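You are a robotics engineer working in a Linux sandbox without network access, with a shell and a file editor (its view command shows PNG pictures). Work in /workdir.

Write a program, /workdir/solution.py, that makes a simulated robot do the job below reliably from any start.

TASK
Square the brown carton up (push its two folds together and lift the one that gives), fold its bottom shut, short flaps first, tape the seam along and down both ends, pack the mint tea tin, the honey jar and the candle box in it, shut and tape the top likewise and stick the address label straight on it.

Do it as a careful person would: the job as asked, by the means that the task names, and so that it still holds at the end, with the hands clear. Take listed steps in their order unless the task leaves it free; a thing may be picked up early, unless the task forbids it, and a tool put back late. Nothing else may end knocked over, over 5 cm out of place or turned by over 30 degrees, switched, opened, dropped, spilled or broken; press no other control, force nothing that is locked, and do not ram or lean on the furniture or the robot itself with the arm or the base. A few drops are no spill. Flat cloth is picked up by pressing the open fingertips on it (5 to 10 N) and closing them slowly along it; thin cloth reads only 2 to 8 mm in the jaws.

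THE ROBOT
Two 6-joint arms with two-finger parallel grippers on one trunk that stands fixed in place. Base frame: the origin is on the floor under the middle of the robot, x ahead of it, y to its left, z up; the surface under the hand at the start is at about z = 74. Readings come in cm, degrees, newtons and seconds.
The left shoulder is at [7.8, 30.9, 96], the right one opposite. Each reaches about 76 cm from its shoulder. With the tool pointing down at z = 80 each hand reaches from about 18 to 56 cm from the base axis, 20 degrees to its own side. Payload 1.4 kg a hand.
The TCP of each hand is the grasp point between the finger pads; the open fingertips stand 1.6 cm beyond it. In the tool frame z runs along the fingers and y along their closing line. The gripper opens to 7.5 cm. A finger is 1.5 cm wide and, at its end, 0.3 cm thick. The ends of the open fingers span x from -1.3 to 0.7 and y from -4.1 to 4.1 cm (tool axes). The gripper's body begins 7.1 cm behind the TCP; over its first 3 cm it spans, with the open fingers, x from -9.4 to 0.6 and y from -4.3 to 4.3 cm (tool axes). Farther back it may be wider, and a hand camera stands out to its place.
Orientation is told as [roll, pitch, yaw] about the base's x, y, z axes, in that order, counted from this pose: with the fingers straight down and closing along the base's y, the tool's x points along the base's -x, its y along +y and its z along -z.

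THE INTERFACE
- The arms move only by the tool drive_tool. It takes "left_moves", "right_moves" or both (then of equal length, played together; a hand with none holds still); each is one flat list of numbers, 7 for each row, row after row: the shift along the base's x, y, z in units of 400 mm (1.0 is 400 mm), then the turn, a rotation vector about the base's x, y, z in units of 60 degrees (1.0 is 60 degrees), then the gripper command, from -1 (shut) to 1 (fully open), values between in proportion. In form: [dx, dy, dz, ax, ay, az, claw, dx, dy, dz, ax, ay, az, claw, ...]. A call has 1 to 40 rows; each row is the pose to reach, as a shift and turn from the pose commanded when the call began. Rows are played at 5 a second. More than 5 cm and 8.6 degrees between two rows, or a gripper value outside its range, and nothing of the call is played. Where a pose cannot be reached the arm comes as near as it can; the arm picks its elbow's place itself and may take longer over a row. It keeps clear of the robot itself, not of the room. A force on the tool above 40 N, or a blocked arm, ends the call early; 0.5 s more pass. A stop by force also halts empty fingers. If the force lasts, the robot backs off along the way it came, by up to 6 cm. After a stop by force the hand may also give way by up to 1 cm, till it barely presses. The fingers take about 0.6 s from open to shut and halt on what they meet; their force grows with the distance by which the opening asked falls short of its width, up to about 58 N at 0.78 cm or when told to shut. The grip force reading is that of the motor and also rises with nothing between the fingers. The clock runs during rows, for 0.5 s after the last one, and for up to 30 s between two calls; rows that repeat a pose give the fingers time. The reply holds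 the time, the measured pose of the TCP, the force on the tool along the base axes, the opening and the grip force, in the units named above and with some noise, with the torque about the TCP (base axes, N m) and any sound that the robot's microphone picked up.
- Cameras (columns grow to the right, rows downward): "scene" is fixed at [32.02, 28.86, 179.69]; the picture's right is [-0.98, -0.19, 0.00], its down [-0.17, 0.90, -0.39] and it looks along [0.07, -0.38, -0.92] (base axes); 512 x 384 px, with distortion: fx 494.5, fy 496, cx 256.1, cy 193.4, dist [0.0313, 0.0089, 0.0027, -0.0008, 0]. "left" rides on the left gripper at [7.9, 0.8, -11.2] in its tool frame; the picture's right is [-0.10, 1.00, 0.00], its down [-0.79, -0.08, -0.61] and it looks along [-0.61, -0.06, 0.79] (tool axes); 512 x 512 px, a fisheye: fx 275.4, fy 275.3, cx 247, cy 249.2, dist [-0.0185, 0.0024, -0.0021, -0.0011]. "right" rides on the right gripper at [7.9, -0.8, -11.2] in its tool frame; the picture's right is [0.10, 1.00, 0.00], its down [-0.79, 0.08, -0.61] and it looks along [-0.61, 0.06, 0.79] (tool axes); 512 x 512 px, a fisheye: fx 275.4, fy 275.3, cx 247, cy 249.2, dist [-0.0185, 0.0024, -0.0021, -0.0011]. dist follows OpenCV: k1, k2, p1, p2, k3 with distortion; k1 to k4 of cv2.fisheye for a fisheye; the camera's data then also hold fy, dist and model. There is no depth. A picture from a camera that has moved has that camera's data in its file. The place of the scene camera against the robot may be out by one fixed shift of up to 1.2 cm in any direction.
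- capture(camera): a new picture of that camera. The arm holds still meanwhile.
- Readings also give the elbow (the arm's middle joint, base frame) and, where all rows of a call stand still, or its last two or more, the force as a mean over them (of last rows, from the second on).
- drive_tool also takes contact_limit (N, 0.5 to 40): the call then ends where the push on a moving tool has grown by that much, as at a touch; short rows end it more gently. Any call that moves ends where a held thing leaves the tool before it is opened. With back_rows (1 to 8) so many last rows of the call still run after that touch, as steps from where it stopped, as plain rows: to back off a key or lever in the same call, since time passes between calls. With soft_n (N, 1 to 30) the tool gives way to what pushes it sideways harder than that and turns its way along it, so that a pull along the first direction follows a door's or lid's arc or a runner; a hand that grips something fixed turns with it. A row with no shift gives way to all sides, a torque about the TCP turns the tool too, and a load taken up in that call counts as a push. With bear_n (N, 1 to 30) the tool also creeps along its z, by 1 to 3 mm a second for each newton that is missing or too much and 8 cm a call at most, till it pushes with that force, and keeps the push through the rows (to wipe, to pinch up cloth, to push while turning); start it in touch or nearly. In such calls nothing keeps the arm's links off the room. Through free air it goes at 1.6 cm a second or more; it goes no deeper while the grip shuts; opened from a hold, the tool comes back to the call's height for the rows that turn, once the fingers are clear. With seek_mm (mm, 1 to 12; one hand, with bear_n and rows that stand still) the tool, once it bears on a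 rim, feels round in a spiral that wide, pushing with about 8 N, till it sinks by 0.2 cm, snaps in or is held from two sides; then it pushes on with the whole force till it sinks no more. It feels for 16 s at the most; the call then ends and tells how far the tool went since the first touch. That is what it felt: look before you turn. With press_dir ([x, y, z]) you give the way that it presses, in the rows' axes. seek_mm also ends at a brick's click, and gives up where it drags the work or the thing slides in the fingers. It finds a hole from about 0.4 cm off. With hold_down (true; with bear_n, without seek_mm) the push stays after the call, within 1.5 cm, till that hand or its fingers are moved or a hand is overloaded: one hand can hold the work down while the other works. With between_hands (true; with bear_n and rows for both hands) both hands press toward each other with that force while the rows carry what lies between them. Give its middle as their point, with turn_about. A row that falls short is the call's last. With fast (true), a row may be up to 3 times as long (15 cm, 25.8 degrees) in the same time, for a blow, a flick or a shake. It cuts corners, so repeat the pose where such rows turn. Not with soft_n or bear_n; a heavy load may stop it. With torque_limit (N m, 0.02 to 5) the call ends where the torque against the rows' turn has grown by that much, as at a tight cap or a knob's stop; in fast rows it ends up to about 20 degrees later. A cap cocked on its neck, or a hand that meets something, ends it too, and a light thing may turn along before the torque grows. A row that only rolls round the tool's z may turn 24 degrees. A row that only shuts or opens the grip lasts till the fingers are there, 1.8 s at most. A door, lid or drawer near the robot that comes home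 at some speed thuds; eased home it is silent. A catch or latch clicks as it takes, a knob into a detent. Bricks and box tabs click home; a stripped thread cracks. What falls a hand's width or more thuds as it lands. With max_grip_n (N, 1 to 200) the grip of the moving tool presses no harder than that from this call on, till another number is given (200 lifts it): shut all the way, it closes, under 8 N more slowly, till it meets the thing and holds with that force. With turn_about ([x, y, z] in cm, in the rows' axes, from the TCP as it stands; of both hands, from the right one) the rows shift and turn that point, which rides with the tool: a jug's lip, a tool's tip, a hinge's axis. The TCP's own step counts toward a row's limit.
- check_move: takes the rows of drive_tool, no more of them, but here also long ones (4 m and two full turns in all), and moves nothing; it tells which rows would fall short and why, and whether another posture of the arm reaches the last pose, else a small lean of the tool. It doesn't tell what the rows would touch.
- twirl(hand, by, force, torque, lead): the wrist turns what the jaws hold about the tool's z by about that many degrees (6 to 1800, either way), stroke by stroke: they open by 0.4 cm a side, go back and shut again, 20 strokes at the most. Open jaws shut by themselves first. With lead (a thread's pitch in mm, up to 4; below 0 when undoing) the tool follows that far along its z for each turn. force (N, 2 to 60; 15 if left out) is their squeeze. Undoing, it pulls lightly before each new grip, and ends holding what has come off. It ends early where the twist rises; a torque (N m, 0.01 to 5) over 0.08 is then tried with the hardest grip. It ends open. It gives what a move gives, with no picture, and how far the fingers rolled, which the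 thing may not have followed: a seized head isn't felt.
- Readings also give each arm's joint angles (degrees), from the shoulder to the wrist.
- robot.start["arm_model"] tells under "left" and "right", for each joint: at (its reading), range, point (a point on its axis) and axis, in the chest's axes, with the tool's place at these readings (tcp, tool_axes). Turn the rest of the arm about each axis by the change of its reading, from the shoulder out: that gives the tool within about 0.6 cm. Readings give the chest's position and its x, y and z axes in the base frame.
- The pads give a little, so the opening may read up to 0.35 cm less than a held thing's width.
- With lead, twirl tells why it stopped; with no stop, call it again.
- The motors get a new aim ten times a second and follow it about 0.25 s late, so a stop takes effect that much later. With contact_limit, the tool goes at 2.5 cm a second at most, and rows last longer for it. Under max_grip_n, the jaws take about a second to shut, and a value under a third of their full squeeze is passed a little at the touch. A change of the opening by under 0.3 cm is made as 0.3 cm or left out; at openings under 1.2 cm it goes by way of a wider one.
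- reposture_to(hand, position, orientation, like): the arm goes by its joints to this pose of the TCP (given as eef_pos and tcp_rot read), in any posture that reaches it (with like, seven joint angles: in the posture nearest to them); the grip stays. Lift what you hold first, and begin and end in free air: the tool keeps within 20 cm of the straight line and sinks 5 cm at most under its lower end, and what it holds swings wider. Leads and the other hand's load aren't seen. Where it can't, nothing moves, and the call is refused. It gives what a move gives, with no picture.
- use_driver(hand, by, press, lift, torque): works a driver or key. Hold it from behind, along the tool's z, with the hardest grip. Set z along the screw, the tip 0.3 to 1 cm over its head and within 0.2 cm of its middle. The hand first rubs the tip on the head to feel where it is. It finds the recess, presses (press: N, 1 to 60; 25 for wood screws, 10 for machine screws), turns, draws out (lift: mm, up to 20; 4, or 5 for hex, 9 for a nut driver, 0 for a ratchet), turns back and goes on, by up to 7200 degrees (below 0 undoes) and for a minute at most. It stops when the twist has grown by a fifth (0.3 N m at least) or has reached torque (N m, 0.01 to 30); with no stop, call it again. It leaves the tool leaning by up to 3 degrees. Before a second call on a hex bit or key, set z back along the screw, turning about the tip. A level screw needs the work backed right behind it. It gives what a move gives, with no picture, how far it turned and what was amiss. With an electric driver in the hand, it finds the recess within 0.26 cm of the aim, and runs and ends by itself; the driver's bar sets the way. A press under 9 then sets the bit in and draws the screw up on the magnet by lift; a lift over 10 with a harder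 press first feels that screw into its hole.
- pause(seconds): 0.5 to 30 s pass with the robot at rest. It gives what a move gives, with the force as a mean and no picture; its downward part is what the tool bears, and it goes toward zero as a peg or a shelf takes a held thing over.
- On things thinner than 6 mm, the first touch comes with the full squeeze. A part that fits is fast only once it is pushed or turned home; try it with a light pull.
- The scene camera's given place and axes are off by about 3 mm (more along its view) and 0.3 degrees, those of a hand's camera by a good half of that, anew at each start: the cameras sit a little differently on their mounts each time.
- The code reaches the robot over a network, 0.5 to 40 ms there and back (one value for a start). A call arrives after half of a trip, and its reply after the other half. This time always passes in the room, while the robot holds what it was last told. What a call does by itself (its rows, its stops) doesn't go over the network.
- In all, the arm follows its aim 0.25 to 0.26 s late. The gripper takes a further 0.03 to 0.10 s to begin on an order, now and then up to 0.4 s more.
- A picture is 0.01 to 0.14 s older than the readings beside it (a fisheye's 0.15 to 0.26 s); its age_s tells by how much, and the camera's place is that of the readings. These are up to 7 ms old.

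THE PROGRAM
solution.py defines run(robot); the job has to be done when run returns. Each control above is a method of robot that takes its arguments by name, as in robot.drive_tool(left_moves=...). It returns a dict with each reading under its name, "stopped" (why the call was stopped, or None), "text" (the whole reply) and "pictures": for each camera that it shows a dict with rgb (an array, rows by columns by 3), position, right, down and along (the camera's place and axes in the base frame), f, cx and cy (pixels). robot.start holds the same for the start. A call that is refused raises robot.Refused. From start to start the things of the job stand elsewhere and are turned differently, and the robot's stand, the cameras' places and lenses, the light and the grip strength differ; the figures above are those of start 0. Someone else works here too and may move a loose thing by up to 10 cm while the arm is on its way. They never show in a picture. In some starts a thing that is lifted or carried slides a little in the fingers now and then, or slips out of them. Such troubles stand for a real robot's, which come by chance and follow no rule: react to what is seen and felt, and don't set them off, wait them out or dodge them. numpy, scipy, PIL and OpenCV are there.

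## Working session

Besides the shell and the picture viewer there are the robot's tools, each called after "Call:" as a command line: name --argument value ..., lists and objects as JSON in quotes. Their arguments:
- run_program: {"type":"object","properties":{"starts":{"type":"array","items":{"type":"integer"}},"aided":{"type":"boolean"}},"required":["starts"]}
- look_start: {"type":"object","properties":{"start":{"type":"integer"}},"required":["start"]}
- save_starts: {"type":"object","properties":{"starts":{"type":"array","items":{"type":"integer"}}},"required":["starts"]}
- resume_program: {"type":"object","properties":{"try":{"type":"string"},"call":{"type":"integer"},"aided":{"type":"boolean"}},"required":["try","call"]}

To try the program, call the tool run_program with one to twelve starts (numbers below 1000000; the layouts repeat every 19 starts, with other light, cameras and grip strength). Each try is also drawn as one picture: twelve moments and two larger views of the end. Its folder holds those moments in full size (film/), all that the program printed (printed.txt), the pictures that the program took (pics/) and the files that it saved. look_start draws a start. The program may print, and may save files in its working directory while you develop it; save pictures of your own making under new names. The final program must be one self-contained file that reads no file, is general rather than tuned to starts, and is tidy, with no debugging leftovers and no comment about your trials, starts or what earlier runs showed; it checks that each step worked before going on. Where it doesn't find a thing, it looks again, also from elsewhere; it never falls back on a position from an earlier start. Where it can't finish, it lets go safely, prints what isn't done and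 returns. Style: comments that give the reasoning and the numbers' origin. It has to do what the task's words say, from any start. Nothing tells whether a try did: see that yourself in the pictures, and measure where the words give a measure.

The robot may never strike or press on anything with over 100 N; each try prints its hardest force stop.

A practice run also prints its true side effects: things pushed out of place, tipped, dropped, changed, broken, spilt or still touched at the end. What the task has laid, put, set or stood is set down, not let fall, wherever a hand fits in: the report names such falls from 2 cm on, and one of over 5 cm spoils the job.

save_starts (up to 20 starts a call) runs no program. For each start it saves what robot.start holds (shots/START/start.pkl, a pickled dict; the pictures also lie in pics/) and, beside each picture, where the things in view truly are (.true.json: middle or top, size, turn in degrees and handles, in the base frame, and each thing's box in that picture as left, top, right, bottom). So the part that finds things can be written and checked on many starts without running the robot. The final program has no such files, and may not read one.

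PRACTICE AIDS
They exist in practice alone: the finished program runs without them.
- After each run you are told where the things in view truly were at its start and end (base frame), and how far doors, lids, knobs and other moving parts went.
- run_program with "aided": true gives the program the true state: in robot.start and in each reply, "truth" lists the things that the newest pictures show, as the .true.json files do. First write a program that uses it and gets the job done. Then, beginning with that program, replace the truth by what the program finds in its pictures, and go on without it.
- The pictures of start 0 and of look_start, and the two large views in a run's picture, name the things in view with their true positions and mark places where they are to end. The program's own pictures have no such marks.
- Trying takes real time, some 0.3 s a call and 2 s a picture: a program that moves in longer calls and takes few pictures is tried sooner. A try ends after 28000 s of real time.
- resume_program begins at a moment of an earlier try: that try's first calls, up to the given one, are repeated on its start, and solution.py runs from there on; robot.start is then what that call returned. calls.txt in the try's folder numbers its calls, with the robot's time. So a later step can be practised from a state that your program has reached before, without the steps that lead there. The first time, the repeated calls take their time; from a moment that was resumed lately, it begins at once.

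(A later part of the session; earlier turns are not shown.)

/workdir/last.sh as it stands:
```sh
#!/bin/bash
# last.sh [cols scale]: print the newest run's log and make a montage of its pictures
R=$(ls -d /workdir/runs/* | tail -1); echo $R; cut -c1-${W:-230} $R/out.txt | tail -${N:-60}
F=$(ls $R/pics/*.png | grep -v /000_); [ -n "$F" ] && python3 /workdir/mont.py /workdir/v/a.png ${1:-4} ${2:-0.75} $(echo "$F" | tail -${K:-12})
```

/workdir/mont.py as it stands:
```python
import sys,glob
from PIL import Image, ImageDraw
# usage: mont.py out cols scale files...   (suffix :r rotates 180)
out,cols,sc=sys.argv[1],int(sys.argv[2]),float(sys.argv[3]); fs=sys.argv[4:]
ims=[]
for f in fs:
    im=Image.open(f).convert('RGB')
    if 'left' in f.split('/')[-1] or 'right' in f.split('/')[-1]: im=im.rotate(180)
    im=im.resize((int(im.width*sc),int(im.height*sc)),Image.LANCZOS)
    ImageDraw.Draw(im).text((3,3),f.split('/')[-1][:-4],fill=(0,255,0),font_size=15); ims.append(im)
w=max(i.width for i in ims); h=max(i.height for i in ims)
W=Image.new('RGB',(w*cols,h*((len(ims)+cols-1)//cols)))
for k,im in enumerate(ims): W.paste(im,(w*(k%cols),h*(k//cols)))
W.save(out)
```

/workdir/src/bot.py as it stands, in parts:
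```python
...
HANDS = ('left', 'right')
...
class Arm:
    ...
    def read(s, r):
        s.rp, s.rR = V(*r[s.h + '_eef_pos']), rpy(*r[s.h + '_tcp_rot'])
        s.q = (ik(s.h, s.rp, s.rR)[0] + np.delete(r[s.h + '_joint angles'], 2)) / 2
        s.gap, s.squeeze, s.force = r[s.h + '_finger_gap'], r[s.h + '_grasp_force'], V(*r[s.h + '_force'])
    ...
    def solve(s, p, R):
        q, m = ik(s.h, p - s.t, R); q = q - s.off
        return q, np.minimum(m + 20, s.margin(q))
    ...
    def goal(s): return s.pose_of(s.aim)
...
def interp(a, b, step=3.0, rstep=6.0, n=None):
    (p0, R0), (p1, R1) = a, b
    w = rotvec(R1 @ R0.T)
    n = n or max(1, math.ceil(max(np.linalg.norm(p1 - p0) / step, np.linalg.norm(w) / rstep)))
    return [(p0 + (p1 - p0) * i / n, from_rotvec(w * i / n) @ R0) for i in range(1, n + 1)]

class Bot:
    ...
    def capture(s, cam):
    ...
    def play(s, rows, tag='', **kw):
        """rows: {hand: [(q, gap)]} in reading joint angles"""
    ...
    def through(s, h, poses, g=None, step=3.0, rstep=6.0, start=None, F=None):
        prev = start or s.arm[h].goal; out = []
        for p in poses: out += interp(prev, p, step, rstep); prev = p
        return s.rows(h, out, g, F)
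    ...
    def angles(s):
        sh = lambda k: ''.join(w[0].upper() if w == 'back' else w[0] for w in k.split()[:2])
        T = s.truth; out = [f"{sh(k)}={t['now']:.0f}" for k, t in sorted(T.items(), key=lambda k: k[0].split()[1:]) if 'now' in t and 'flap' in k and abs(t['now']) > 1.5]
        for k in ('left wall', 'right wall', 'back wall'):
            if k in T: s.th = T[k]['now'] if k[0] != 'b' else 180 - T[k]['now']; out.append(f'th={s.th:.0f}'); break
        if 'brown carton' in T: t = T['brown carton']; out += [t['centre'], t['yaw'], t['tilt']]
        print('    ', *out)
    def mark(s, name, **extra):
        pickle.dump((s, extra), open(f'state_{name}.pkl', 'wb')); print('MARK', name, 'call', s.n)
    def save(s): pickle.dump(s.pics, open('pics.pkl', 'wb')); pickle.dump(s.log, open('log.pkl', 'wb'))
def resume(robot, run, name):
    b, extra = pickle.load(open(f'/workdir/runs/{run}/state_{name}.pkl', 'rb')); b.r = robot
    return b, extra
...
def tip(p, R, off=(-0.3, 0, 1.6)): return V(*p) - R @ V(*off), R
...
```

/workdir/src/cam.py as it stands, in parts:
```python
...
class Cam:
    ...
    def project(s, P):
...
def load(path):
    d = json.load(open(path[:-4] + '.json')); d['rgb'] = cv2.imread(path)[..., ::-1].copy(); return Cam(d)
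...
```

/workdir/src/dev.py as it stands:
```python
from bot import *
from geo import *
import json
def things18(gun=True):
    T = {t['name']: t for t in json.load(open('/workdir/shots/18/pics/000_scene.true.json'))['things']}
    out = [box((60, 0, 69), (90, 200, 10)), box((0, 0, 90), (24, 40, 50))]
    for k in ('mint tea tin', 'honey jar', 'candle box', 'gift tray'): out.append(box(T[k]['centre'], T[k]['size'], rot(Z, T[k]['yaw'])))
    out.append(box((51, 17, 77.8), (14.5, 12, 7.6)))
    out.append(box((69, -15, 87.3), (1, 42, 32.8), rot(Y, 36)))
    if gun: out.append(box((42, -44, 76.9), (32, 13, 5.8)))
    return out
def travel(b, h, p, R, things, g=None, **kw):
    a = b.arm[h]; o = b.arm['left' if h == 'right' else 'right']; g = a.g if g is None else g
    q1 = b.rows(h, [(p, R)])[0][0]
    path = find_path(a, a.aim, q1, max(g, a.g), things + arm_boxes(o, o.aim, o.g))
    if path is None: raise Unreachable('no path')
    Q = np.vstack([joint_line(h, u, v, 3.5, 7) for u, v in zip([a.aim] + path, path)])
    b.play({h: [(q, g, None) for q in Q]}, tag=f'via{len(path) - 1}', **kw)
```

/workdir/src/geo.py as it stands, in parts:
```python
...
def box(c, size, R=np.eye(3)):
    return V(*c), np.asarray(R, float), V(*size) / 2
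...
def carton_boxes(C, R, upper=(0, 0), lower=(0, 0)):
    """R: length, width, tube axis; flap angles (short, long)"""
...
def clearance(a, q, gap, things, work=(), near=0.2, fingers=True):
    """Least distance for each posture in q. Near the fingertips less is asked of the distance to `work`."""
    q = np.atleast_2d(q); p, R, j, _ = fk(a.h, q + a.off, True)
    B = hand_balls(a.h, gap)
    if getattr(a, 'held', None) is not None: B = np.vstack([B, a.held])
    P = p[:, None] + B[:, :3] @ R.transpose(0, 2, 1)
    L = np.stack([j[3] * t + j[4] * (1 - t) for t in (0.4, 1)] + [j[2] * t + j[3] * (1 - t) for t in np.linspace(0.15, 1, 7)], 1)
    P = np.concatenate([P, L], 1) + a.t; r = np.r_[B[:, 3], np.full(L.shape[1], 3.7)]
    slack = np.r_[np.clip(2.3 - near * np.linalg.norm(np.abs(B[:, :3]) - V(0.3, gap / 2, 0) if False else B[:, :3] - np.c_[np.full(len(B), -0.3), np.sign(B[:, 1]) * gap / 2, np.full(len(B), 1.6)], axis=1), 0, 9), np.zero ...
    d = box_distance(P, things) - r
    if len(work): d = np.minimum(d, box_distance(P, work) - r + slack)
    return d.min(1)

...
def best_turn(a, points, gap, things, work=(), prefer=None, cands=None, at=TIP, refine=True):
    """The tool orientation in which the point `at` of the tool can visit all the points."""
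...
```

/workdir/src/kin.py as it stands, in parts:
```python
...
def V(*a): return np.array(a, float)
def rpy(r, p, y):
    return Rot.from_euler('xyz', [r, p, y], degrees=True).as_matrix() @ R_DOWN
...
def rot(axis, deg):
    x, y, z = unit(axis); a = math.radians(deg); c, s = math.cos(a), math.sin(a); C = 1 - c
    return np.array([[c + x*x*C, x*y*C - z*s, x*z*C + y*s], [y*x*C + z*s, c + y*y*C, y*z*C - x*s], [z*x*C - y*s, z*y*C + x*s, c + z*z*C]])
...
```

```bash
cd /workdir; cat >> src/dev.py <<'EOF'
def both(b, tips, R, F=None, step=1.0, g=None, hold=0, **kw):
    """tips: {hand: [points]}; R: {hand: R or list}; F: {hand: force}"""
    rows = {h: [] for h in tips}; prev = {h: b.arm[h].goal for h in tips}
    for i in range(len(next(iter(tips.values())))):
        v = {h: tip(tips[h][i], R[h][i] if isinstance(R[h], list) else R[h]) for h in tips}
        n = max(len(interp(prev[h], v[h], step, 4)) for h in tips)
        for h in tips:
            f = None if F is None else F[h][i] if isinstance(F[h], list) else F[h]
            rows[h] += b.rows(h, interp(prev[h], v[h], n=n), g, f); prev[h] = v[h]
    b.play({h: v + v[-1:] * hold for h, v in rows.items()}, **kw); b.angles()
def standing(b, s=1):
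    t = b.truth['brown carton']; ex = rot(Z, t['yaw']) @ X
    if ex[1] > 0: ex = -ex
    ey = np.cross(Z, ex); return V(*t['centre']) + ey * 7.7 * s, ex, ey
EOF
cat > src/exp.py <<'EOF'
from dev import *
def run(robot):
    b, _ = resume(robot, '024_start18', 'sq')
    try:
        C = V(42, -11.2, 81.85); ex = rot(Z, -80) @ X; ey = np.cross(Z, ex); T = things18(); P0 = C - ey * 3.3
        n = {h: ex * SIDE[h] for h in HANDS}; R = {}
        for h in HANDS:
            pts = [P0 - n[h] * 11.4 + Z * z for z in (0, 5, 10.5)]
            s, R[h], m, c = best_turn(b.arm[h], pts, 0, T, [[box(p + n[h] * 11.4, (22.8, 36, 36), rot(Z, -80))] for p in pts], prefer=lambda Rs: 6 * Rs[:, :, 2] @ n[h])
            print(h, R[h][:, 2], R[h][:, 0], m, c)
            travel(b, h, *tip(pts[0] - n[h] * 2, R[h]), T + [box(C, (22.8, 24.6, 15.8), rot(Z, -80))])
        go = lambda P, F, out=0, **kw: both(b, {h: [P - n[h] * (11.4 + out)] for h in HANDS}, R, {h: n[h] * F for h in HANDS}, **kw)
        go(P0, 0); go(P0, 5, hold=1)
        for z in (3, 6, 8.5, 10.3): go(P0 + Z * z, 5, step=0.6)
        robot.pause(seconds=2); b.n += 1; b.capture('scene'); b.angles()
        go(P0 + Z * 7.7, 5, step=0.4); go(P0 + Z * 7.7, 0); go(P0 + Z * 7.7, 0, 2.5); b.capture('scene'); b.angles(); b.mark('up')
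    finally: b.save()
EOF
```

```text
(no output)
```

Call:
resume_program --try "024_start18" --call 36 --aided true

```text
start 18: the program ran to its end; ended at 77 s after 14 calls; force stops 0; side effects: none; picture: runs/026_start18/film.png
truly, at the start (base frame, cm): brown carton middle [40.7, -8.1, 74.2], turned -85.0 degrees; mint tea tin middle [31.5, 24.4, 78.0], turned -90.0 degrees; brown carton inside top [36.5, -8.5, 81.8], turned -85.0 degrees; honey jar middle [31.5, 17.0, 77.8], turned -90.0 degrees; candle box middle [31.5, 9.6, 77.1], turned 0.0 degrees; address label middle [49.4, 17.0, 81.5], turned -90.0 degrees; brown carton front bottom flap middle [32.1, -8.8, 74.2], turned to 0.0 degrees (shut 90.0, open 0.0); brown carton left bottom flap middle [32.2, -5.3, 74.8], turned to 0.0 degrees (shut 90.0, open 0.0); brown carton left wall middle [40.4, -4.6, 74.8], turned to 2.0 degrees (shut 90.0, open 0.0); brown carton back bottom flap middle [33.3, -23.8, 75.1], turned to 0.0 degrees (shut 90.0, open 0.0); brown carton back wall middle [41.9, -23.1, 75.1], turned to 178.0 degrees (shut 90.0, open 0.0); brown carton left top flap middle [48.7, -4.0, 74.8], turned to 0.0 degrees (shut 90.0, open 0.0); brown carton front top flap middle [49.3, -7.4, 74.2], turned to 0.0 degrees (shut 90.0, open 0.0); brown carton back top flap middle [50.5, -22.4, 75.1], turned to 0.0 degrees (shut 90.0, open 0.0); gift tray middle [31.5, 17.0, 74.7], turned -90.0 degrees; leaflet middle [69.0, -15.0, 87.3], turned -90.0 degrees
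truly, at the end (base frame, cm): brown carton middle [42.7, -7.2, 74.2], turned -88.0 degrees; mint tea tin middle [31.5, 24.4, 78.0], turned -90.0 degrees; brown carton inside top [38.5, -7.3, 81.8], turned -88.0 degrees; honey jar middle [31.5, 17.0, 77.8], turned -90.0 degrees; candle box middle [31.5, 9.6, 77.1], turned 0.0 degrees; address label middle [49.4, 17.0, 81.5], turned -90.0 degrees; brown carton left bottom flap middle [34.2, 2.0, 81.7], turned to -0.0 degrees (shut 90.0, open 0.0); brown carton left wall middle [42.4, 2.2, 81.7], turned to 76.2 degrees (shut 90.0, open 0.0); brown carton right wall middle [43.2, -20.1, 81.6], turned to 76.2 degrees (shut 90.0, open 0.0); brown carton right bottom flap middle [34.9, -20.3, 81.6], turned to 1.4 degrees (shut 90.0, open 0.0); brown carton back bottom flap middle [34.2, -11.0, 89.1], turned to 0.1 degrees (shut 90.0, open 0.0); brown carton back wall middle [42.9, -10.7, 89.1], turned to 103.8 degrees (shut 90.0, open 0.0); brown carton right top flap middle [51.4, -19.8, 81.6], turned to -0.0 degrees (shut 90.0, open 0.0); brown carton left top flap middle [50.7, 2.4, 81.7], turned to 1.4 degrees (shut 90.0, open 0.0); brown carton front bottom flap middle [34.1, -7.4, 74.2], turned to 0.4 degrees (shut 90.0, open 0.0); brown carton back top flap middle [51.5, -10.4, 89.1], turned to 0.1 degrees (shut 90.0, open 0.0)
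truly, parts that move: brown carton front bottom flap turns from 90 (shut) to 0 (open) degrees: 0 at the start, 0 to 0.4 on the way, 0.4 at the end; brown carton left bottom flap turns from 90 (shut) to 0 (open) degrees: 0 at the start, 0 to 0 on the way, -0 at the end; brown carton left wall turns from 90 (shut) to 0 (open) degrees: 2 at the start, 2 to 135 on the way, 76.2 at the end; brown carton back bottom flap turns from 90 (shut) to 0 (open) degrees: 0 at the start, 0 to 0.1 on the way, 0.1 at the end; brown carton back wall turns from 90 (shut) to 0 (open) degrees: 178 at the start, 45 to 178 on the way, 103.8 at the end; brown carton left top flap turns from 90 (shut) to 0 (open) degrees: 0 at the start, 0 to 2.1 on the way, 1.4 at the end; brown carton front top flap turns from 90 (shut) to 0 (open) degrees: 0 at the start, 0 to 0 on the way, 0 at the end; brown carton back top flap turns from 90 (shut) to 0 (open) degrees: 0 at the start, 0 to 0.1 on the way, 0.1 at the end
wall 19
```

```bash
cd /workdir; ./last.sh 2 1
```

```text
/workdir/runs/026_start18
left [ 0.24 -0.76 -0.6 ] [-0.9  -0.4   0.15] 41.18470277575639 1.8537755652098755
[37] via1 l 35.8 2.5 82.9 e -0.5 0.3 -0.6 r 1 2 -0 F 1 -0 2
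right [ 0.05  0.96 -0.26] [-1.    0.07  0.04] 12.033591756515804 1.9488750143675904
[38] via1 r 40.7 -26.5 82.3 e -0.2 -0.0 0.5 r -1 1 1 F 1 -1 2
   !! None ['the right forearm leant on something, up to 10 N']
[39]  l 36.1 0.6 82.9 e 0.0 0.3 -0.3 r 0 0 0 F -4 4 2
[39]  r 40.3 -24.5 82.3 e -0.2 -0.3 0.2 r -0 1 0 F 2 -6 -1
   !! None ['the right forearm leant on something, up to 10 N']
     rb=3 th=91 [42.1, -11.2, 74.2] -81.0 0
[40]  l 36.1 0.6 82.9 e 0.2 0.2 -0.3 r 0 -0 1 F -3 7 2
[40]  r 40.3 -24.5 82.3 e -0.2 -0.2 0.1 r -0 1 -0 F 2 -8 -1
     rb=3 th=91 [42.3, -11.2, 74.2] -82.0 0
[41]  l 36.1 0.6 85.9 e 0.4 0.2 -0.2 r 0 -0 1 F -1 5 -3
[41]  r 40.3 -24.5 85.3 e -0.1 -0.1 -0.3 r -0 1 -0 F 2 -7 -2
     rb=4 th=91 [41.2, -11.1, 76.3] -82.0 9
[42]  l 36.1 0.6 88.9 e 0.8 -0.8 0.8 r -1 -3 0 F -1 1 -3
[42]  r 40.3 -24.5 88.3 e -0.1 0.4 0.0 r 0 1 1 F 2 -3 -2
     rb=2 th=66 [42.5, -9.6, 77.0] -83.0 14
[43]  l 36.1 0.6 91.4 e 0.6 -0.9 0.8 r -2 -3 -0 F 0 1 -3
[43]  r 40.3 -24.5 90.8 e -0.2 0.6 0.2 r 1 2 0 F 0 -1 -2
     th=76 [42.7, -7.2, 74.2] -88.0 0
[44]  l 36.1 0.6 93.2 e 0.7 -1.0 0.9 r -2 -3 0 F 0 0 -2
[44]  r 40.3 -24.5 92.6 e -0.2 0.6 0.3 r 1 2 0 F -1 -1 -2
     th=76 [42.7, -7.2, 74.2] -88.0 0
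     th=76 [42.7, -7.2, 74.2] -88.0 0
[47]  l 36.1 0.6 90.6 e 0.5 -0.9 1.0 r -1 -2 0 F 1 1 3
[47]  r 40.3 -24.5 90.0 e -0.5 0.7 0.3 r 1 2 0 F -2 0 1
     th=76 [42.7, -7.2, 74.2] -88.0 0
[48]  l 36.1 0.6 90.6 e 0.3 -0.5 0.3 r -1 -1 0 F -1 -0 2
[48]  r 40.3 -24.5 90.0 e -0.4 0.5 0.0 r 1 2 -0 F -3 2 3
     th=76 [42.7, -7.2, 74.2] -88.0 0
[49]  l 35.7 3.0 90.6 e 0.1 0.0 -0.2 r 0 -0 0 F 4 -3 -3
[49]  r 40.8 -27.0 90.0 e 0.3 -0.0 -0.1 r -0 -0 -0 F -4 3 2
     th=76 [42.7, -7.2, 74.2] -88.0 0
     th=76 [42.7, -7.2, 74.2] -88.0 0
MARK up call 50
```

View /workdir/v/a.png

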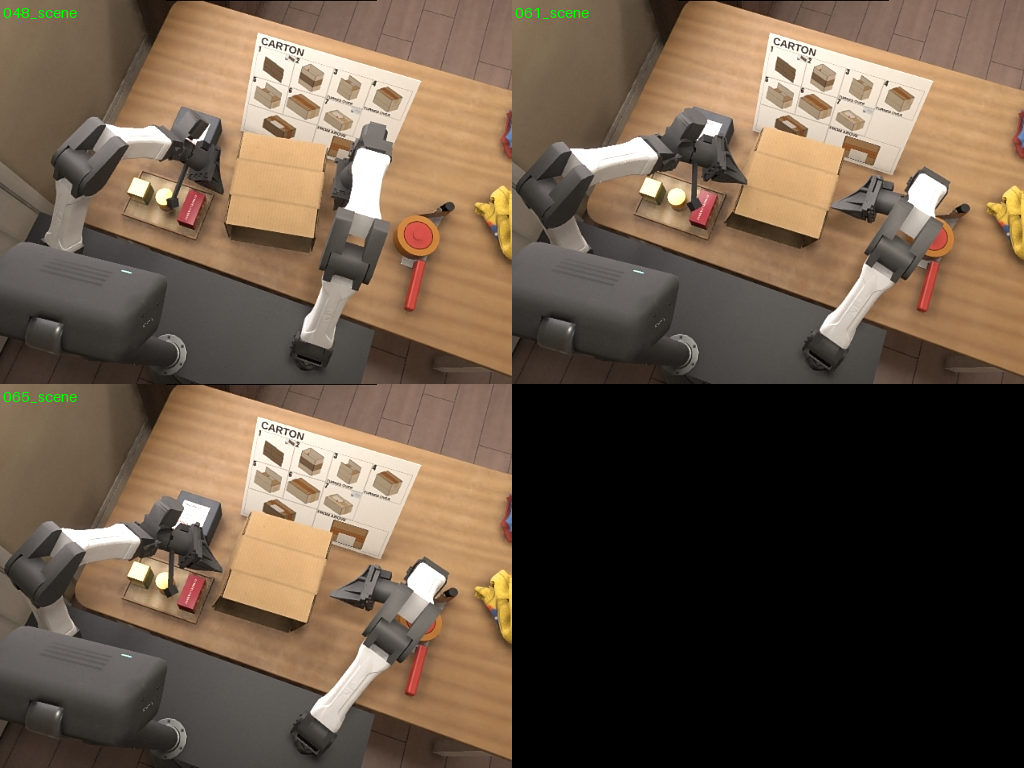

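```bash
cd /workdir; cat > t.py <<'EOF'
import sys,time; sys.path.insert(0,'src')
from dev import *
b,_=resume(None,'024_start18','sq')
def turn_poses(C0, yaw0, C1, yaw1, gam, flip, e0, e1, u=0, n=6):
    out=[]
    for t in np.linspace(0,1,n):
        ph=90*t; Rz=rot(Z,yaw0+(yaw1-yaw0)*t); Rc=Rz@rot(X,-ph)
        C=C0+(C1-C0)*t; C[2]=74+12.3*math.sin(math.radians(ph))+7.85*math.cos(math.radians(ph))
        e=e0+(e1-e0)*t; Rf=Rc@rot(X,-e)
        p=C+Rc@V(u,-4.8,7.7)+Rf@V(0,-6,0)
        z=rot(Z,gam)@Y; y=Z*flip
        out.append((p,Rf@np.column_stack([np.cross(y,z),y,z]),C.copy(),Rc))
    return out
if __name__=='__main__':
  for C0,y0 in ((V(42,-11.2,0),-80),(V(36,-15,0),-100),(V(47,-20,0),-90),(V(32,-12,0),-110)):
    for h in HANDS:
      res=[]
      for gam in range(-70,71,10):
        for flip in (1,-1):
          for e0 in (0,15,30):
            for e1 in (0,-15):
              P=turn_poses(C0,y0,V(40,-12,0),-90,gam,flip,e0,e1)
              q,m=b.arm[h].solve(np.array([p[0] for p in P]),np.array([p[1] for p in P]))
              res.append((round(min(m.min(),15)-0.2*e0+0.2*e1-0.05*abs(gam),1),round(m.min()),gam,flip,e0,e1))
      print(C0,y0,h,[tuple(map(float,r)) for r in sorted(res)[::-1][:3]])
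EOF
python3 t.py
```

```text
[ 42.  -11.2   0. ] -80 left [(7.2, 13.0, -60.0, 1.0, 15.0, 0.0), (7.0, 25.0, -40.0, 1.0, 15.0, -15.0), (6.5, 22.0, -50.0, 1.0, 15.0, -15.0)]
[ 42.  -11.2   0. ] -80 right [(7.2, 14.0, -10.0, -1.0, 15.0, -15.0), (6.7, 13.0, 10.0, -1.0, 30.0, 0.0), (6.0, 22.0, 0.0, -1.0, 30.0, -15.0)]
[ 36. -15.   0.] -100 left [(7.0, 21.0, -40.0, 1.0, 15.0, -15.0), (6.0, 29.0, -60.0, 1.0, 30.0, 0.0), (5.5, 20.0, -70.0, 1.0, 30.0, 0.0)]
[ 36. -15.   0.] -100 right [(8.5, 15.0, -10.0, -1.0, 15.0, -15.0), (8.0, 20.0, 20.0, -1.0, 30.0, 0.0), (6.7, 13.0, 10.0, -1.0, 30.0, 0.0)]
[ 47. -20.   0.] -90 left [(9.0, 23.0, -60.0, 1.0, 15.0, 0.0), (8.5, 18.0, -70.0, 1.0, 15.0, 0.0), (7.4, 12.0, -40.0, 1.0, 0.0, -15.0)]
[ 47. -20.   0.] -90 right [(6.2, 12.0, 60.0, 1.0, 15.0, 0.0), (6.0, 18.0, 60.0, 1.0, 30.0, 0.0), (6.0, 17.0, 0.0, -1.0, 30.0, -15.0)]
[ 32. -12.   0.] -110 left [(6.0, 18.0, -60.0, 1.0, 30.0, 0.0), (5.5, 16.0, -70.0, 1.0, 30.0, 0.0), (4.0, 25.0, -40.0, 1.0, 30.0, -15.0)]
[ 32. -12.   0.] -110 right [(9.7, 13.0, 10.0, -1.0, 15.0, 0.0), (8.4, 15.0, 10.0, -1.0, 15.0, -15.0), (8.0, 20.0, 20.0, -1.0, 30.0, 0.0)]
```

```bash
cd /workdir; python3 - <<'EOF'
s=open('t.py').read(); i=s.index('def turn_poses'); j=s.index("if __name__")
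s=s[i:j]
d=open('src/dev.py').read().replace("box((42, -44, 76.9), (32, 13, 5.8))","box((42, -48, 77.4), (32, 15, 6.8))")
open('src/dev.py','w').write(d+s)
g=open('src/geo.py').read().replace("np.full(L.shape[1], 3.7)","np.full(L.shape[1], 4.2)")
open('src/geo.py','w').write(g)
EOF
cat > src/exp.py <<'EOF'
from dev import *
def run(robot):
    b, _ = resume(robot, '024_start18', 'sq')
    try:
        C = V(42, -11.2, 81.85); T = things18(); h = 'right'
        lying = [box(C, (22.8, 24.6, 15.8), rot(Z, -80))]
        p, R = b.arm['left'].goal; travel(b, 'left', V(32, 18, 98), rpy(0, -20, -20), T + lying)
        P = turn_poses(C, -80, V(40, -12, 0), -90, 0, -1, 22, -8, n=19)
        p0 = turn_poses(C, -80, V(40, -12, 0), -90, 0, -1, 0, 0)[0][0]; R0 = P[0][1]
        travel(b, h, p0 - R0[:, 2] * 5, R0, T + lying, g=4)
        b.go(h, p0, step=1.5); b.capture('right'); b.angles()
        b.play({h: [b.rows(h, [x], g)[0] for x, g in zip(interp((p0, R0), P[0][:2], n=4), (2, 1, 0, 0))]}, max_grip_n=25); b.angles()
        for i in (1, 7, 13):
            b.play({h: b.through(h, [x[:2] for x in P[i:i + 6]], step=1.2, rstep=3)}); b.angles(); b.capture('scene')
        b.go(h, b.arm[h].goal[0] - Z * 0.5); b.angles()
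        b.go(h, g=3); b.angles(); p, R = b.arm[h].goal; b.go(h, p - R[:, 2] * 4.5, step=1.5)
        b.capture('scene'); b.angles(); b.mark('up')
    finally: b.save()
EOF
```

```text
(no output)
```

Call:
resume_program --try "024_start18" --call 36 --aided true

```text
start 18: the program ran to its end; ended at 79 s after 15 calls; force stops 0; side effects: parcel back bottom is still touched; picture: runs/027_start18/film.png
truly, at the start (base frame, cm): brown carton middle [40.7, -8.1, 74.2], turned -85.0 degrees; mint tea tin middle [31.5, 24.4, 78.0], turned -90.0 degrees; brown carton inside top [36.5, -8.5, 81.8], turned -85.0 degrees; honey jar middle [31.5, 17.0, 77.8], turned -90.0 degrees; candle box middle [31.5, 9.6, 77.1], turned 0.0 degrees; address label middle [49.4, 17.0, 81.5], turned -90.0 degrees; brown carton front bottom flap middle [32.1, -8.8, 74.2], turned to 0.0 degrees (shut 90.0, open 0.0); brown carton left bottom flap middle [32.2, -5.3, 74.8], turned to 0.0 degrees (shut 90.0, open 0.0); brown carton left wall middle [40.4, -4.6, 74.8], turned to 2.0 degrees (shut 90.0, open 0.0); brown carton back bottom flap middle [33.3, -23.8, 75.1], turned to 0.0 degrees (shut 90.0, open 0.0); brown carton back wall middle [41.9, -23.1, 75.1], turned to 178.0 degrees (shut 90.0, open 0.0); brown carton left top flap middle [48.7, -4.0, 74.8], turned to 0.0 degrees (shut 90.0, open 0.0); brown carton front top flap middle [49.3, -7.4, 74.2], turned to 0.0 degrees (shut 90.0, open 0.0); brown carton back top flap middle [50.5, -22.4, 75.1], turned to 0.0 degrees (shut 90.0, open 0.0); gift tray middle [31.5, 17.0, 74.7], turned -90.0 degrees; leaflet middle [69.0, -15.0, 87.3], turned -90.0 degrees
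truly, at the end (base frame, cm): brown carton middle [40.0, -9.2, 83.4], turned -90.0 degrees; mint tea tin middle [31.5, 24.4, 78.0], turned -90.0 degrees; brown carton inside top [43.2, -9.2, 91.6], turned -90.0 degrees; honey jar middle [31.5, 17.0, 77.8], turned -90.0 degrees; candle box middle [31.5, 9.6, 77.1], turned 0.0 degrees; address label middle [49.4, 17.0, 81.5], turned -90.0 degrees; brown carton back bottom flap middle [46.0, -12.6, 99.7], turned to -1.4 degrees (shut 90.0, open 0.0); brown carton back wall middle [51.5, -12.6, 93.0], turned to 103.2 degrees (shut 90.0, open 0.0); brown carton right bottom flap middle [40.4, -22.1, 94.5], turned to -0.5 degrees (shut 90.0, open 0.0); brown carton left bottom flap middle [40.5, 0.3, 94.6], turned to -0.0 degrees (shut 90.0, open 0.0); brown carton front bottom flap middle [34.5, -9.2, 90.0], turned to 0.1 degrees (shut 90.0, open 0.0); brown carton right wall middle [45.7, -22.1, 88.2], turned to 76.8 degrees (shut 90.0, open 0.0); brown carton left wall middle [45.8, 0.3, 88.3], turned to 76.8 degrees (shut 90.0, open 0.0); brown carton back top flap middle [56.9, -12.7, 86.4], turned to 1.3 degrees (shut 90.0, open 0.0); brown carton right top flap middle [51.0, -22.1, 81.9], turned to 0.9 degrees (shut 90.0, open 0.0); brown carton left top flap middle [51.1, 0.3, 81.9], turned to -0.2 degrees (shut 90.0, open 0.0)
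truly, parts that move: brown carton front bottom flap turns from 90 (shut) to 0 (open) degrees: 0 at the start, 0 to 0.1 on the way, 0.1 at the end; brown carton left bottom flap turns from 90 (shut) to 0 (open) degrees: 0 at the start, 0 to 0 on the way, -0 at the end; brown carton left wall turns from 90 (shut) to 0 (open) degrees: 2 at the start, 2 to 92 on the way, 76.8 at the end; brown carton back bottom flap turns from 90 (shut) to 0 (open) degrees: 0 at the start, -7.7 to 14.2 on the way, -1.4 at the end; brown carton back wall turns from 90 (shut) to 0 (open) degrees: 178 at the start, 88 to 178 on the way, 103.2 at the end; brown carton left top flap turns from 90 (shut) to 0 (open) degrees: 0 at the start, -0.2 to 1.4 on the way, -0.2 at the end; brown carton front top flap turns from 90 (shut) to 0 (open) degrees: 0 at the start, 0 to 0 on the way, 0 at the end; brown carton back top flap turns from 90 (shut) to 0 (open) degrees: 0 at the start, 0 to 1.4 on the way, 1.3 at the end
wall 26
```

```bash
cd /workdir; K=5 ./last.sh 3 0.8
```

```text
/workdir/runs/027_start18
[37] via0 l 32.0 18.0 98.0 e 0.3 -0.4 0.2 r -2 -1 1 F -0 1 -2
[38] via1 r 26.8 -13.9 91.4 e -0.1 -0.3 -0.3 r -1 1 0 F -1 4 -1
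[39]  r 31.4 -13.1 89.6 e -0.2 -0.5 -0.3 r -1 0 -1 F -2 -0 2
     th=92 [42.0, -11.2, 74.2] -80.0 0
[41]  r 31.8 -13.0 91.8 e 0.1 0.3 0.3 r 1 -0 -0 F 0 0 -2 gap 0.35
     Bb=-8 th=91 [41.7, -11.1, 74.7] -81.0 5
[42]  r 36.6 -12.0 100.0 e 0.4 0.3 0.5 r 1 -2 -0 F -2 -3 -2 gap 0.3
     Bb=-6 th=87 [40.9, -10.5, 79.8] -84.0 29
[44]  r 42.1 -11.6 101.9 e 1.1 0.6 1.4 r 2 -4 0 F -3 -3 -1 gap 0.33
     Bb=-6 th=86 [41.4, -9.9, 82.3] -87.0 45
[46]  r 46.9 -12.0 97.0 e 3.6 -0.2 5.0 r 0 -14 1 F -3 -1 10 gap 0.45
     Bb=12 th=79 [43.6, -9.6, 84.5] -89.0 63
[48]  r 46.9 -12.0 96.5 e 3.4 -0.5 5.5 r 0 -14 0 F 2 2 14 gap 0.47
     Bb=14 th=78 [43.7, -9.6, 84.5] -89.0 63
[49]  r 46.9 -12.0 96.5 e 1.1 -0.3 1.8 r 1 -5 1 F -1 -1 3
     th=76 [41.4, -9.5, 82.8] -89.0 49
[50]  r 46.2 -12.0 101.0 e 0.2 -0.0 0.1 r 0 -0 -0 F -6 -5 -4
     th=77 [40.0, -9.2, 83.4] -90.0 50
MARK up call 51
```

View /workdir/v/a.png

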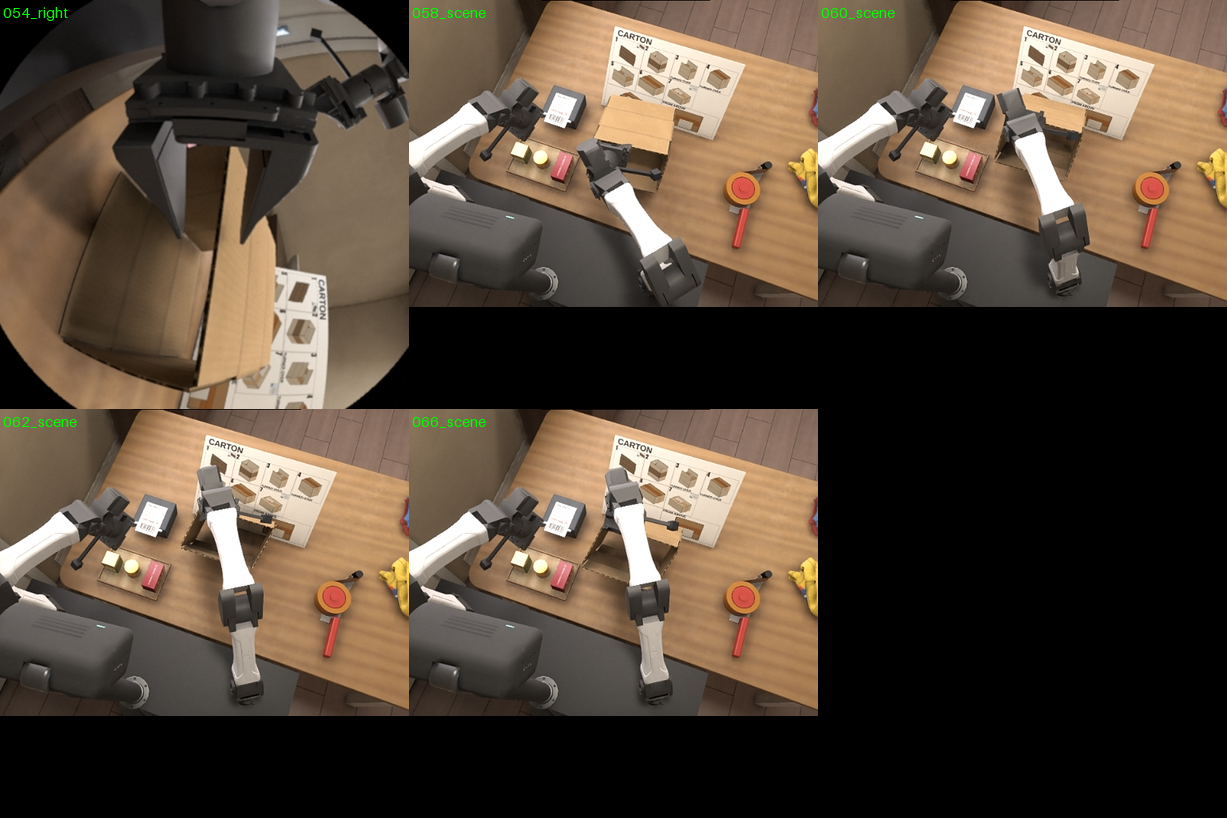

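```bash
cd /workdir; python3 - <<'EOF'
s=open('src/exp.py').read()
i=s.index("        for i in (1, 7, 13):"); j=s.index("        b.go(h, g=3)")
s=s[:i]+'''        P = [(x[0] + Z * min(3, 0.6 * i), x[1]) for i, x in enumerate(P)]
        for i in (1, 7, 13):
            b.play({h: b.through(h, P[i:i + 6], step=1.2, rstep=3)}); b.angles()
        b.capture('scene')
        for i in range(3): b.go(h, b.arm[h].goal[0] - Z * 1.1, step=0.6); b.angles()
'''+s[j:]
s=s.replace("b.capture('right'); ","")
open('src/exp.py','w').write(s)
EOF
```

```text
(no output)
```

Call:
resume_program --try "024_start18" --call 36 --aided true

```text
start 18: the program ran to its end; ended at 81 s after 14 calls; force stops 0; side effects: none; picture: runs/028_start18/film.png
truly, at the start (base frame, cm): brown carton middle [40.7, -8.1, 74.2], turned -85.0 degrees; mint tea tin middle [31.5, 24.4, 78.0], turned -90.0 degrees; brown carton inside top [36.5, -8.5, 81.8], turned -85.0 degrees; honey jar middle [31.5, 17.0, 77.8], turned -90.0 degrees; candle box middle [31.5, 9.6, 77.1], turned 0.0 degrees; address label middle [49.4, 17.0, 81.5], turned -90.0 degrees; brown carton front bottom flap middle [32.1, -8.8, 74.2], turned to 0.0 degrees (shut 90.0, open 0.0); brown carton left bottom flap middle [32.2, -5.3, 74.8], turned to 0.0 degrees (shut 90.0, open 0.0); brown carton left wall middle [40.4, -4.6, 74.8], turned to 2.0 degrees (shut 90.0, open 0.0); brown carton back bottom flap middle [33.3, -23.8, 75.1], turned to 0.0 degrees (shut 90.0, open 0.0); brown carton back wall middle [41.9, -23.1, 75.1], turned to 178.0 degrees (shut 90.0, open 0.0); brown carton left top flap middle [48.7, -4.0, 74.8], turned to 0.0 degrees (shut 90.0, open 0.0); brown carton front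 top flap middle [49.3, -7.4, 74.2], turned to 0.0 degrees (shut 90.0, open 0.0); brown carton back top flap middle [50.5, -22.4, 75.1], turned to 0.0 degrees (shut 90.0, open 0.0); gift tray middle [31.5, 17.0, 74.7], turned -90.0 degrees; leaflet middle [69.0, -15.0, 87.3], turned -90.0 degrees
truly, at the end (base frame, cm): brown carton middle [33.7, -10.8, 86.4], turned -89.0 degrees; mint tea tin middle [31.5, 24.4, 78.0], turned -90.0 degrees; brown carton inside top [41.4, -10.7, 90.6], turned -89.0 degrees; honey jar middle [31.5, 17.0, 77.8], turned -90.0 degrees; candle box middle [31.5, 9.6, 77.1], turned 0.0 degrees; address label middle [49.4, 17.0, 81.5], turned -90.0 degrees; brown carton back bottom flap middle [48.7, -12.0, 95.0], turned to 5.7 degrees (shut 90.0, open 0.0); brown carton right bottom flap middle [41.5, -22.6, 94.6], turned to -0.0 degrees (shut 90.0, open 0.0); brown carton front bottom flap middle [33.7, -10.8, 95.0], turned to 0.1 degrees (shut 90.0, open 0.0); brown carton left bottom flap middle [41.3, -0.2, 94.6], turned to -0.0 degrees (shut 90.0, open 0.0); brown carton back wall middle [49.1, -11.9, 86.4], turned to 95.1 degrees (shut 90.0, open 0.0); brown carton right wall middle [41.5, -22.6, 86.4], turned to 84.9 degrees (shut 90.0, open 0.0); brown carton left wall middle [41.3, -0.2, 86.4], turned to 84.9 degrees (shut 90.0, open 0.0); brown carton back top flap middle [49.0, -11.9, 77.8], turned to 0.1 degrees (shut 90.0, open 0.0); gift tray middle [31.5, 17.0, 74.7], turned -90.0 degrees; brown carton right top flap middle [41.5, -22.6, 78.2], turned to -0.0 degrees (shut 90.0, open 0.0)
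truly, parts that move: brown carton front bottom flap turns from 90 (shut) to 0 (open) degrees: 0 at the start, 0 to 0.1 on the way, 0.1 at the end; brown carton left bottom flap turns from 90 (shut) to 0 (open) degrees: 0 at the start, 0 to 0 on the way, -0 at the end; brown carton left wall turns from 90 (shut) to 0 (open) degrees: 2 at the start, 2 to 92 on the way, 84.9 at the end; brown carton back bottom flap turns from 90 (shut) to 0 (open) degrees: 0 at the start, -7.6 to 18.4 on the way, 5.7 at the end; brown carton back wall turns from 90 (shut) to 0 (open) degrees: 178 at the start, 88 to 178 on the way, 95.1 at the end; brown carton left top flap turns from 90 (shut) to 0 (open) degrees: 0 at the start, 0 to 1.4 on the way, 1.2 at the end; brown carton front top flap turns from 90 (shut) to 0 (open) degrees: 0 at the start, 0 to 0 on the way, 0 at the end; brown carton back top flap turns from 90 (shut) to 0 (open) degrees: 0 at the start, 0 to 0.1 on the way, 0.1 at the end
wall 28
```

```bash
cd /workdir; K=2 ./last.sh 3 0.9
```

```text
/workdir/runs/028_start18
[37] via0 l 32.0 18.0 98.0 e 0.2 -0.4 0.2 r -2 -1 0 F -1 0 -2
[38] via1 r 26.8 -13.9 91.4 e -0.2 -0.4 -0.5 r -2 2 0 F -1 2 -1
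[39]  r 31.4 -13.1 89.6 e -0.2 -0.4 -0.2 r -1 0 -1 F -2 0 2
     th=92 [42.0, -11.2, 74.2] -80.0 0
[40]  r 31.8 -13.0 91.8 e 0.0 0.3 0.3 r 1 -0 0 F -0 1 -3 gap 0.35
     Bb=-8 th=91 [41.7, -11.0, 74.7] -81.0 5
[41]  r 36.6 -12.0 103.0 e -0.0 0.2 -0.2 r 0 0 0 F -2 -3 -4 gap 0.28
     Bb=-2 th=89 [37.0, -11.7, 82.1] -84.0 40
[42]  r 42.1 -11.6 104.9 e 0.2 0.2 -0.0 r 0 -0 0 F -4 -4 -3 gap 0.25
     Bb=-2 th=89 [36.1, -11.3, 84.8] -86.0 60
[43]  r 46.9 -12.0 100.0 e 1.9 -0.1 2.1 r 0 -7 1 F -4 -3 2 gap 0.25
     Bb=11 th=85 [37.6, -11.1, 85.5] -88.0 76
[45]  r 46.9 -12.0 98.9 e 2.2 -0.2 2.9 r 1 -8 1 F 5 4 8 gap 0.25
     Bb=14 th=84 [37.9, -11.0, 85.7] -88.0 79
[46]  r 46.9 -12.0 97.8 e 2.6 0.0 3.2 r 1 -9 1 F 6 2 8 gap 0.25
     Bb=18 th=85 [38.3, -11.0, 85.8] -88.0 82
[47]  r 46.9 -12.0 96.7 e 1.8 0.1 3.4 r 2 -7 1 F 4 3 12 gap 0.28
     Bb=8 th=85 [34.2, -10.8, 86.4] -89.0 90
[48]  r 46.9 -12.0 96.7 e 0.8 0.1 2.0 r 2 -4 1 F -0 0 3
     Bb=6 th=85 [33.9, -10.8, 86.4] -89.0 90
[49]  r 46.2 -12.0 101.2 e 0.5 0.1 0.1 r 0 -1 -0 F -5 -5 -3
     Bb=6 th=85 [33.7, -10.8, 86.4] -89.0 90
MARK up call 50
```

View /workdir/v/a.png

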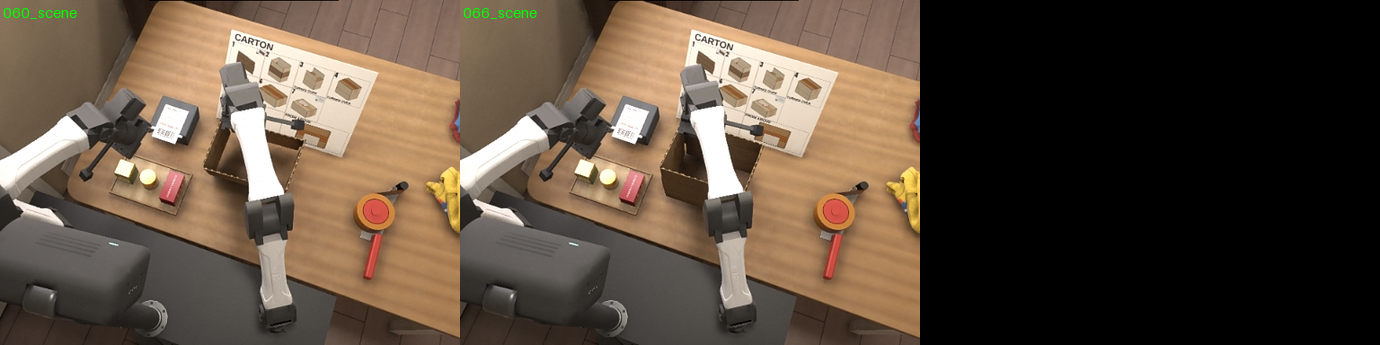

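```bash
cd /workdir; python3 - <<'EOF'
import sys; sys.path.insert(0,'src')
from dev import *
for l in pickle.load(open('runs/028_start18/log.pkl','rb'))[2:]: print(l[0][0], l[1].round(1), (l[1]-l[2]).round(1), l[3], l[4])
EOF
ls runs/028_start18/film; python3 - <<'EOF'
import cv2,glob
f=sorted(glob.glob('/workdir/runs/028_start18/film/*.png'))
im=cv2.imread('/workdir/runs/028_start18/film.png'); cv2.imwrite('/workdir/v/a.png', im[600:])
EOF
```

```text
r [ 74.4  -3.1 161.5 -33.5 150.1 -49.4] [ 0.6 -0.5 -0.7  2.7  1.5  1.9] [-2.   0.3  2. ] [-0.03 -0.02 -0.06]
r [ 73.2  -9.7 158.5 -27.6 148.6 -51.9] [ 0.5  0.5  0.5 -0.5  0.9  0.8] [-0.4  0.9 -3.2] [ 0.13 -0.18 -0.02]
r [ 57.5 -11.  116.9  29.1 127.7 -49.1] [ 0.4 -0.6  1.2 -1.1  0.6  0.2] [-2.3 -3.1 -3.7] [ 0.05 -0.1  -0.04]
r [ 43.8  10.1  82.1  55.3 110.6 -51.6] [ 0.3 -0.9  1.  -1.4  0.9  0.5] [-4.2 -3.5 -3. ] [ 0.05 -0.1  -0.07]
r [ 33.8  32.8  52.9  71.4 100.9 -56.7] [ 0.3 -3.3  0.3 -4.3  4.5 -1.3] [-4.  -3.3  1.8] [-0.2  -0.06  0.04]
r [ 33.5  31.4  56.2  68.3 100.9 -56.8] [-0.  -1.  -2.1 -2.9  4.5 -1.3] [4.7 3.9 8.1] [-0.13  0.04  0.06]
r [ 33.4  30.6  59.3  64.6 100.9 -56.9] [-0.1 -1.2 -2.5 -3.7  4.5 -1.5] [5.6 2.3 8.3] [-0.19 -0.01  0.05]
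r [ 33.5  29.6  62.4  63.8  99.3 -56.6] [-0.  -1.7 -2.6 -1.7  2.9 -1.1] [ 4.4  3.4 12.2] [-0.32  0.18 -0.07]
r [ 33.6  30.3  64.   64.7  97.6 -56.1] [ 0.1 -1.  -1.1 -0.8  1.2 -0.6] [-0.5  0.   2.7] [-0.02 -0.07  0.04]
r [ 34.1  34.3  51.3  76.8  97.4 -54.6] [-0.5 -1.3  0.6 -1.4  0.5 -0.8] [-5.3 -5.4 -3.2] [-0.03 -0.04  0.04]
00_57s.png
01_57s.png
02_57s.png
03_64s.png
04_70s.png
05_70s.png
06_76s.png
07_76s.png
08_76s.png
09_81s.png
10_81s.png
11_81s.png
```

View /workdir/v/a.png

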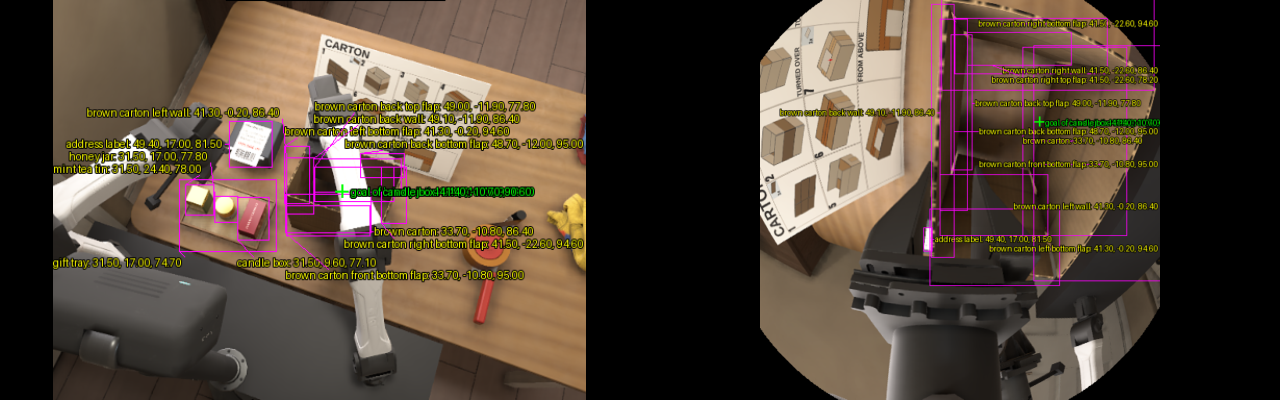

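```bash
cd /workdir; cat >> src/dev.py <<'EOF'
def true_carton(b):
    T = b.truth; t = T['brown carton']; ex = rot(Z, t['yaw']) @ X
    if ex[1] > 0: ex = -ex
    ey = np.cross(Z, ex)
    if 'back wall' in T: C = (V(*t['centre']) + V(*T['back wall']['centre'])) / 2
    elif 'left wall' in T and 'right wall' in T: C = (V(*T['left wall']['centre']) + V(*T['right wall']['centre'])) / 2
    else: C = V(*t['centre']) + ey * 7.7
    return C, ex, ey
EOF
cat > over.py <<'EOF'
import sys,glob; sys.path.insert(0,'/workdir/src')
from dev import *
import cv2
run=sorted(glob.glob('/workdir/runs/*'))[-1]; pics=pickle.load(open(run+'/pics.pkl','rb'))
sel=[pics[int(i)] for i in sys.argv[1:]] or pics; out=[]
for c in sel:
    im=c.rgb[...,::-1].copy()
    for k,t in c.truth.items():
        if 'flap' in k and 'pivot' in t:
            ax=V(*t['axis']); pv=V(*t['pivot']); d=V(*t['centre'])-pv; d-=ax*(d@ax); pv=V(*t['centre'])-d; L=11.0 if k[:2] in('fr','ba') else 7.3
            pts=[pv-ax*L,pv+ax*L,pv+ax*L+2*d,pv-ax*L+2*d]
            for a,b_ in zip(pts,pts[1:]+pts[:1]):
                for uv in c.project(np.linspace(a,b_,25)):
                    if abs(uv).max()<2000: cv2.circle(im,tuple(np.round(uv).astype(int)),0,(0,255,0),-1)
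    if c.name!='scene': im=im[::-1,::-1].copy()
    out.append(cv2.copyMakeBorder(im,0,512-im.shape[0],0,0,0))
cv2.imwrite('/workdir/v/a.png',np.hstack(out))
EOF
cat > src/exp.py <<'EOF'
from dev import *
def run(robot):
    b, _ = resume(robot, '028_start18', 'up')
    try:
        b.capture('right'); T = things18(); C, ex, ey = true_carton(b); Rc = np.column_stack([ex, ey, Z]); body = carton_boxes(C, Rc)
        n = {h: ex * SIDE[h] for h in HANDS}; R = {}
        def arc(h, a, r=5.8): a = math.radians(a); return C - n[h] * 11.2 + Z * 4.8 + (Z * math.cos(a) + n[h] * math.sin(a)) * r + (Z * math.sin(a) - n[h] * math.cos(a)) * 0.4
        As = (-15, 20, 55, 90, 115, 135)
        for h in ('right', 'left'):
            half = [box(C + n[h] * 20 + Z * 20, (39, 60, 60), Rc)]
            s, R[h], m, c = best_turn(b.arm[h], [arc(h, a) for a in As], 0, T + half, [carton_boxes(C, Rc, (max(a, 0), 0)) for a in As])
            print(h, R[h][:, 2], R[h][:, 0], m, c)
            travel(b, h, *tip(arc(h, -15), R[h]), T + body, g=0)
        b.capture('left'); b.capture('right')
        for A in ((0, 15, 30), (45, 60, 75, 90), (105, 120, 135)):
            both(b, {h: [arc(h, a) for a in A] for h in HANDS}, R, step=0.6)
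        b.capture('scene'); robot.pause(seconds=8); b.n += 1
        both(b, {h: [arc(h, a) for a in (120, 100, 80, 60)] for h in HANDS}, R, step=0.8); b.capture('scene'); b.angles()
        robot.pause(seconds=10); b.n += 1; b.capture('scene'); b.angles(); b.mark('short')
    finally: b.save()
EOF
```

```text
(no output)
```

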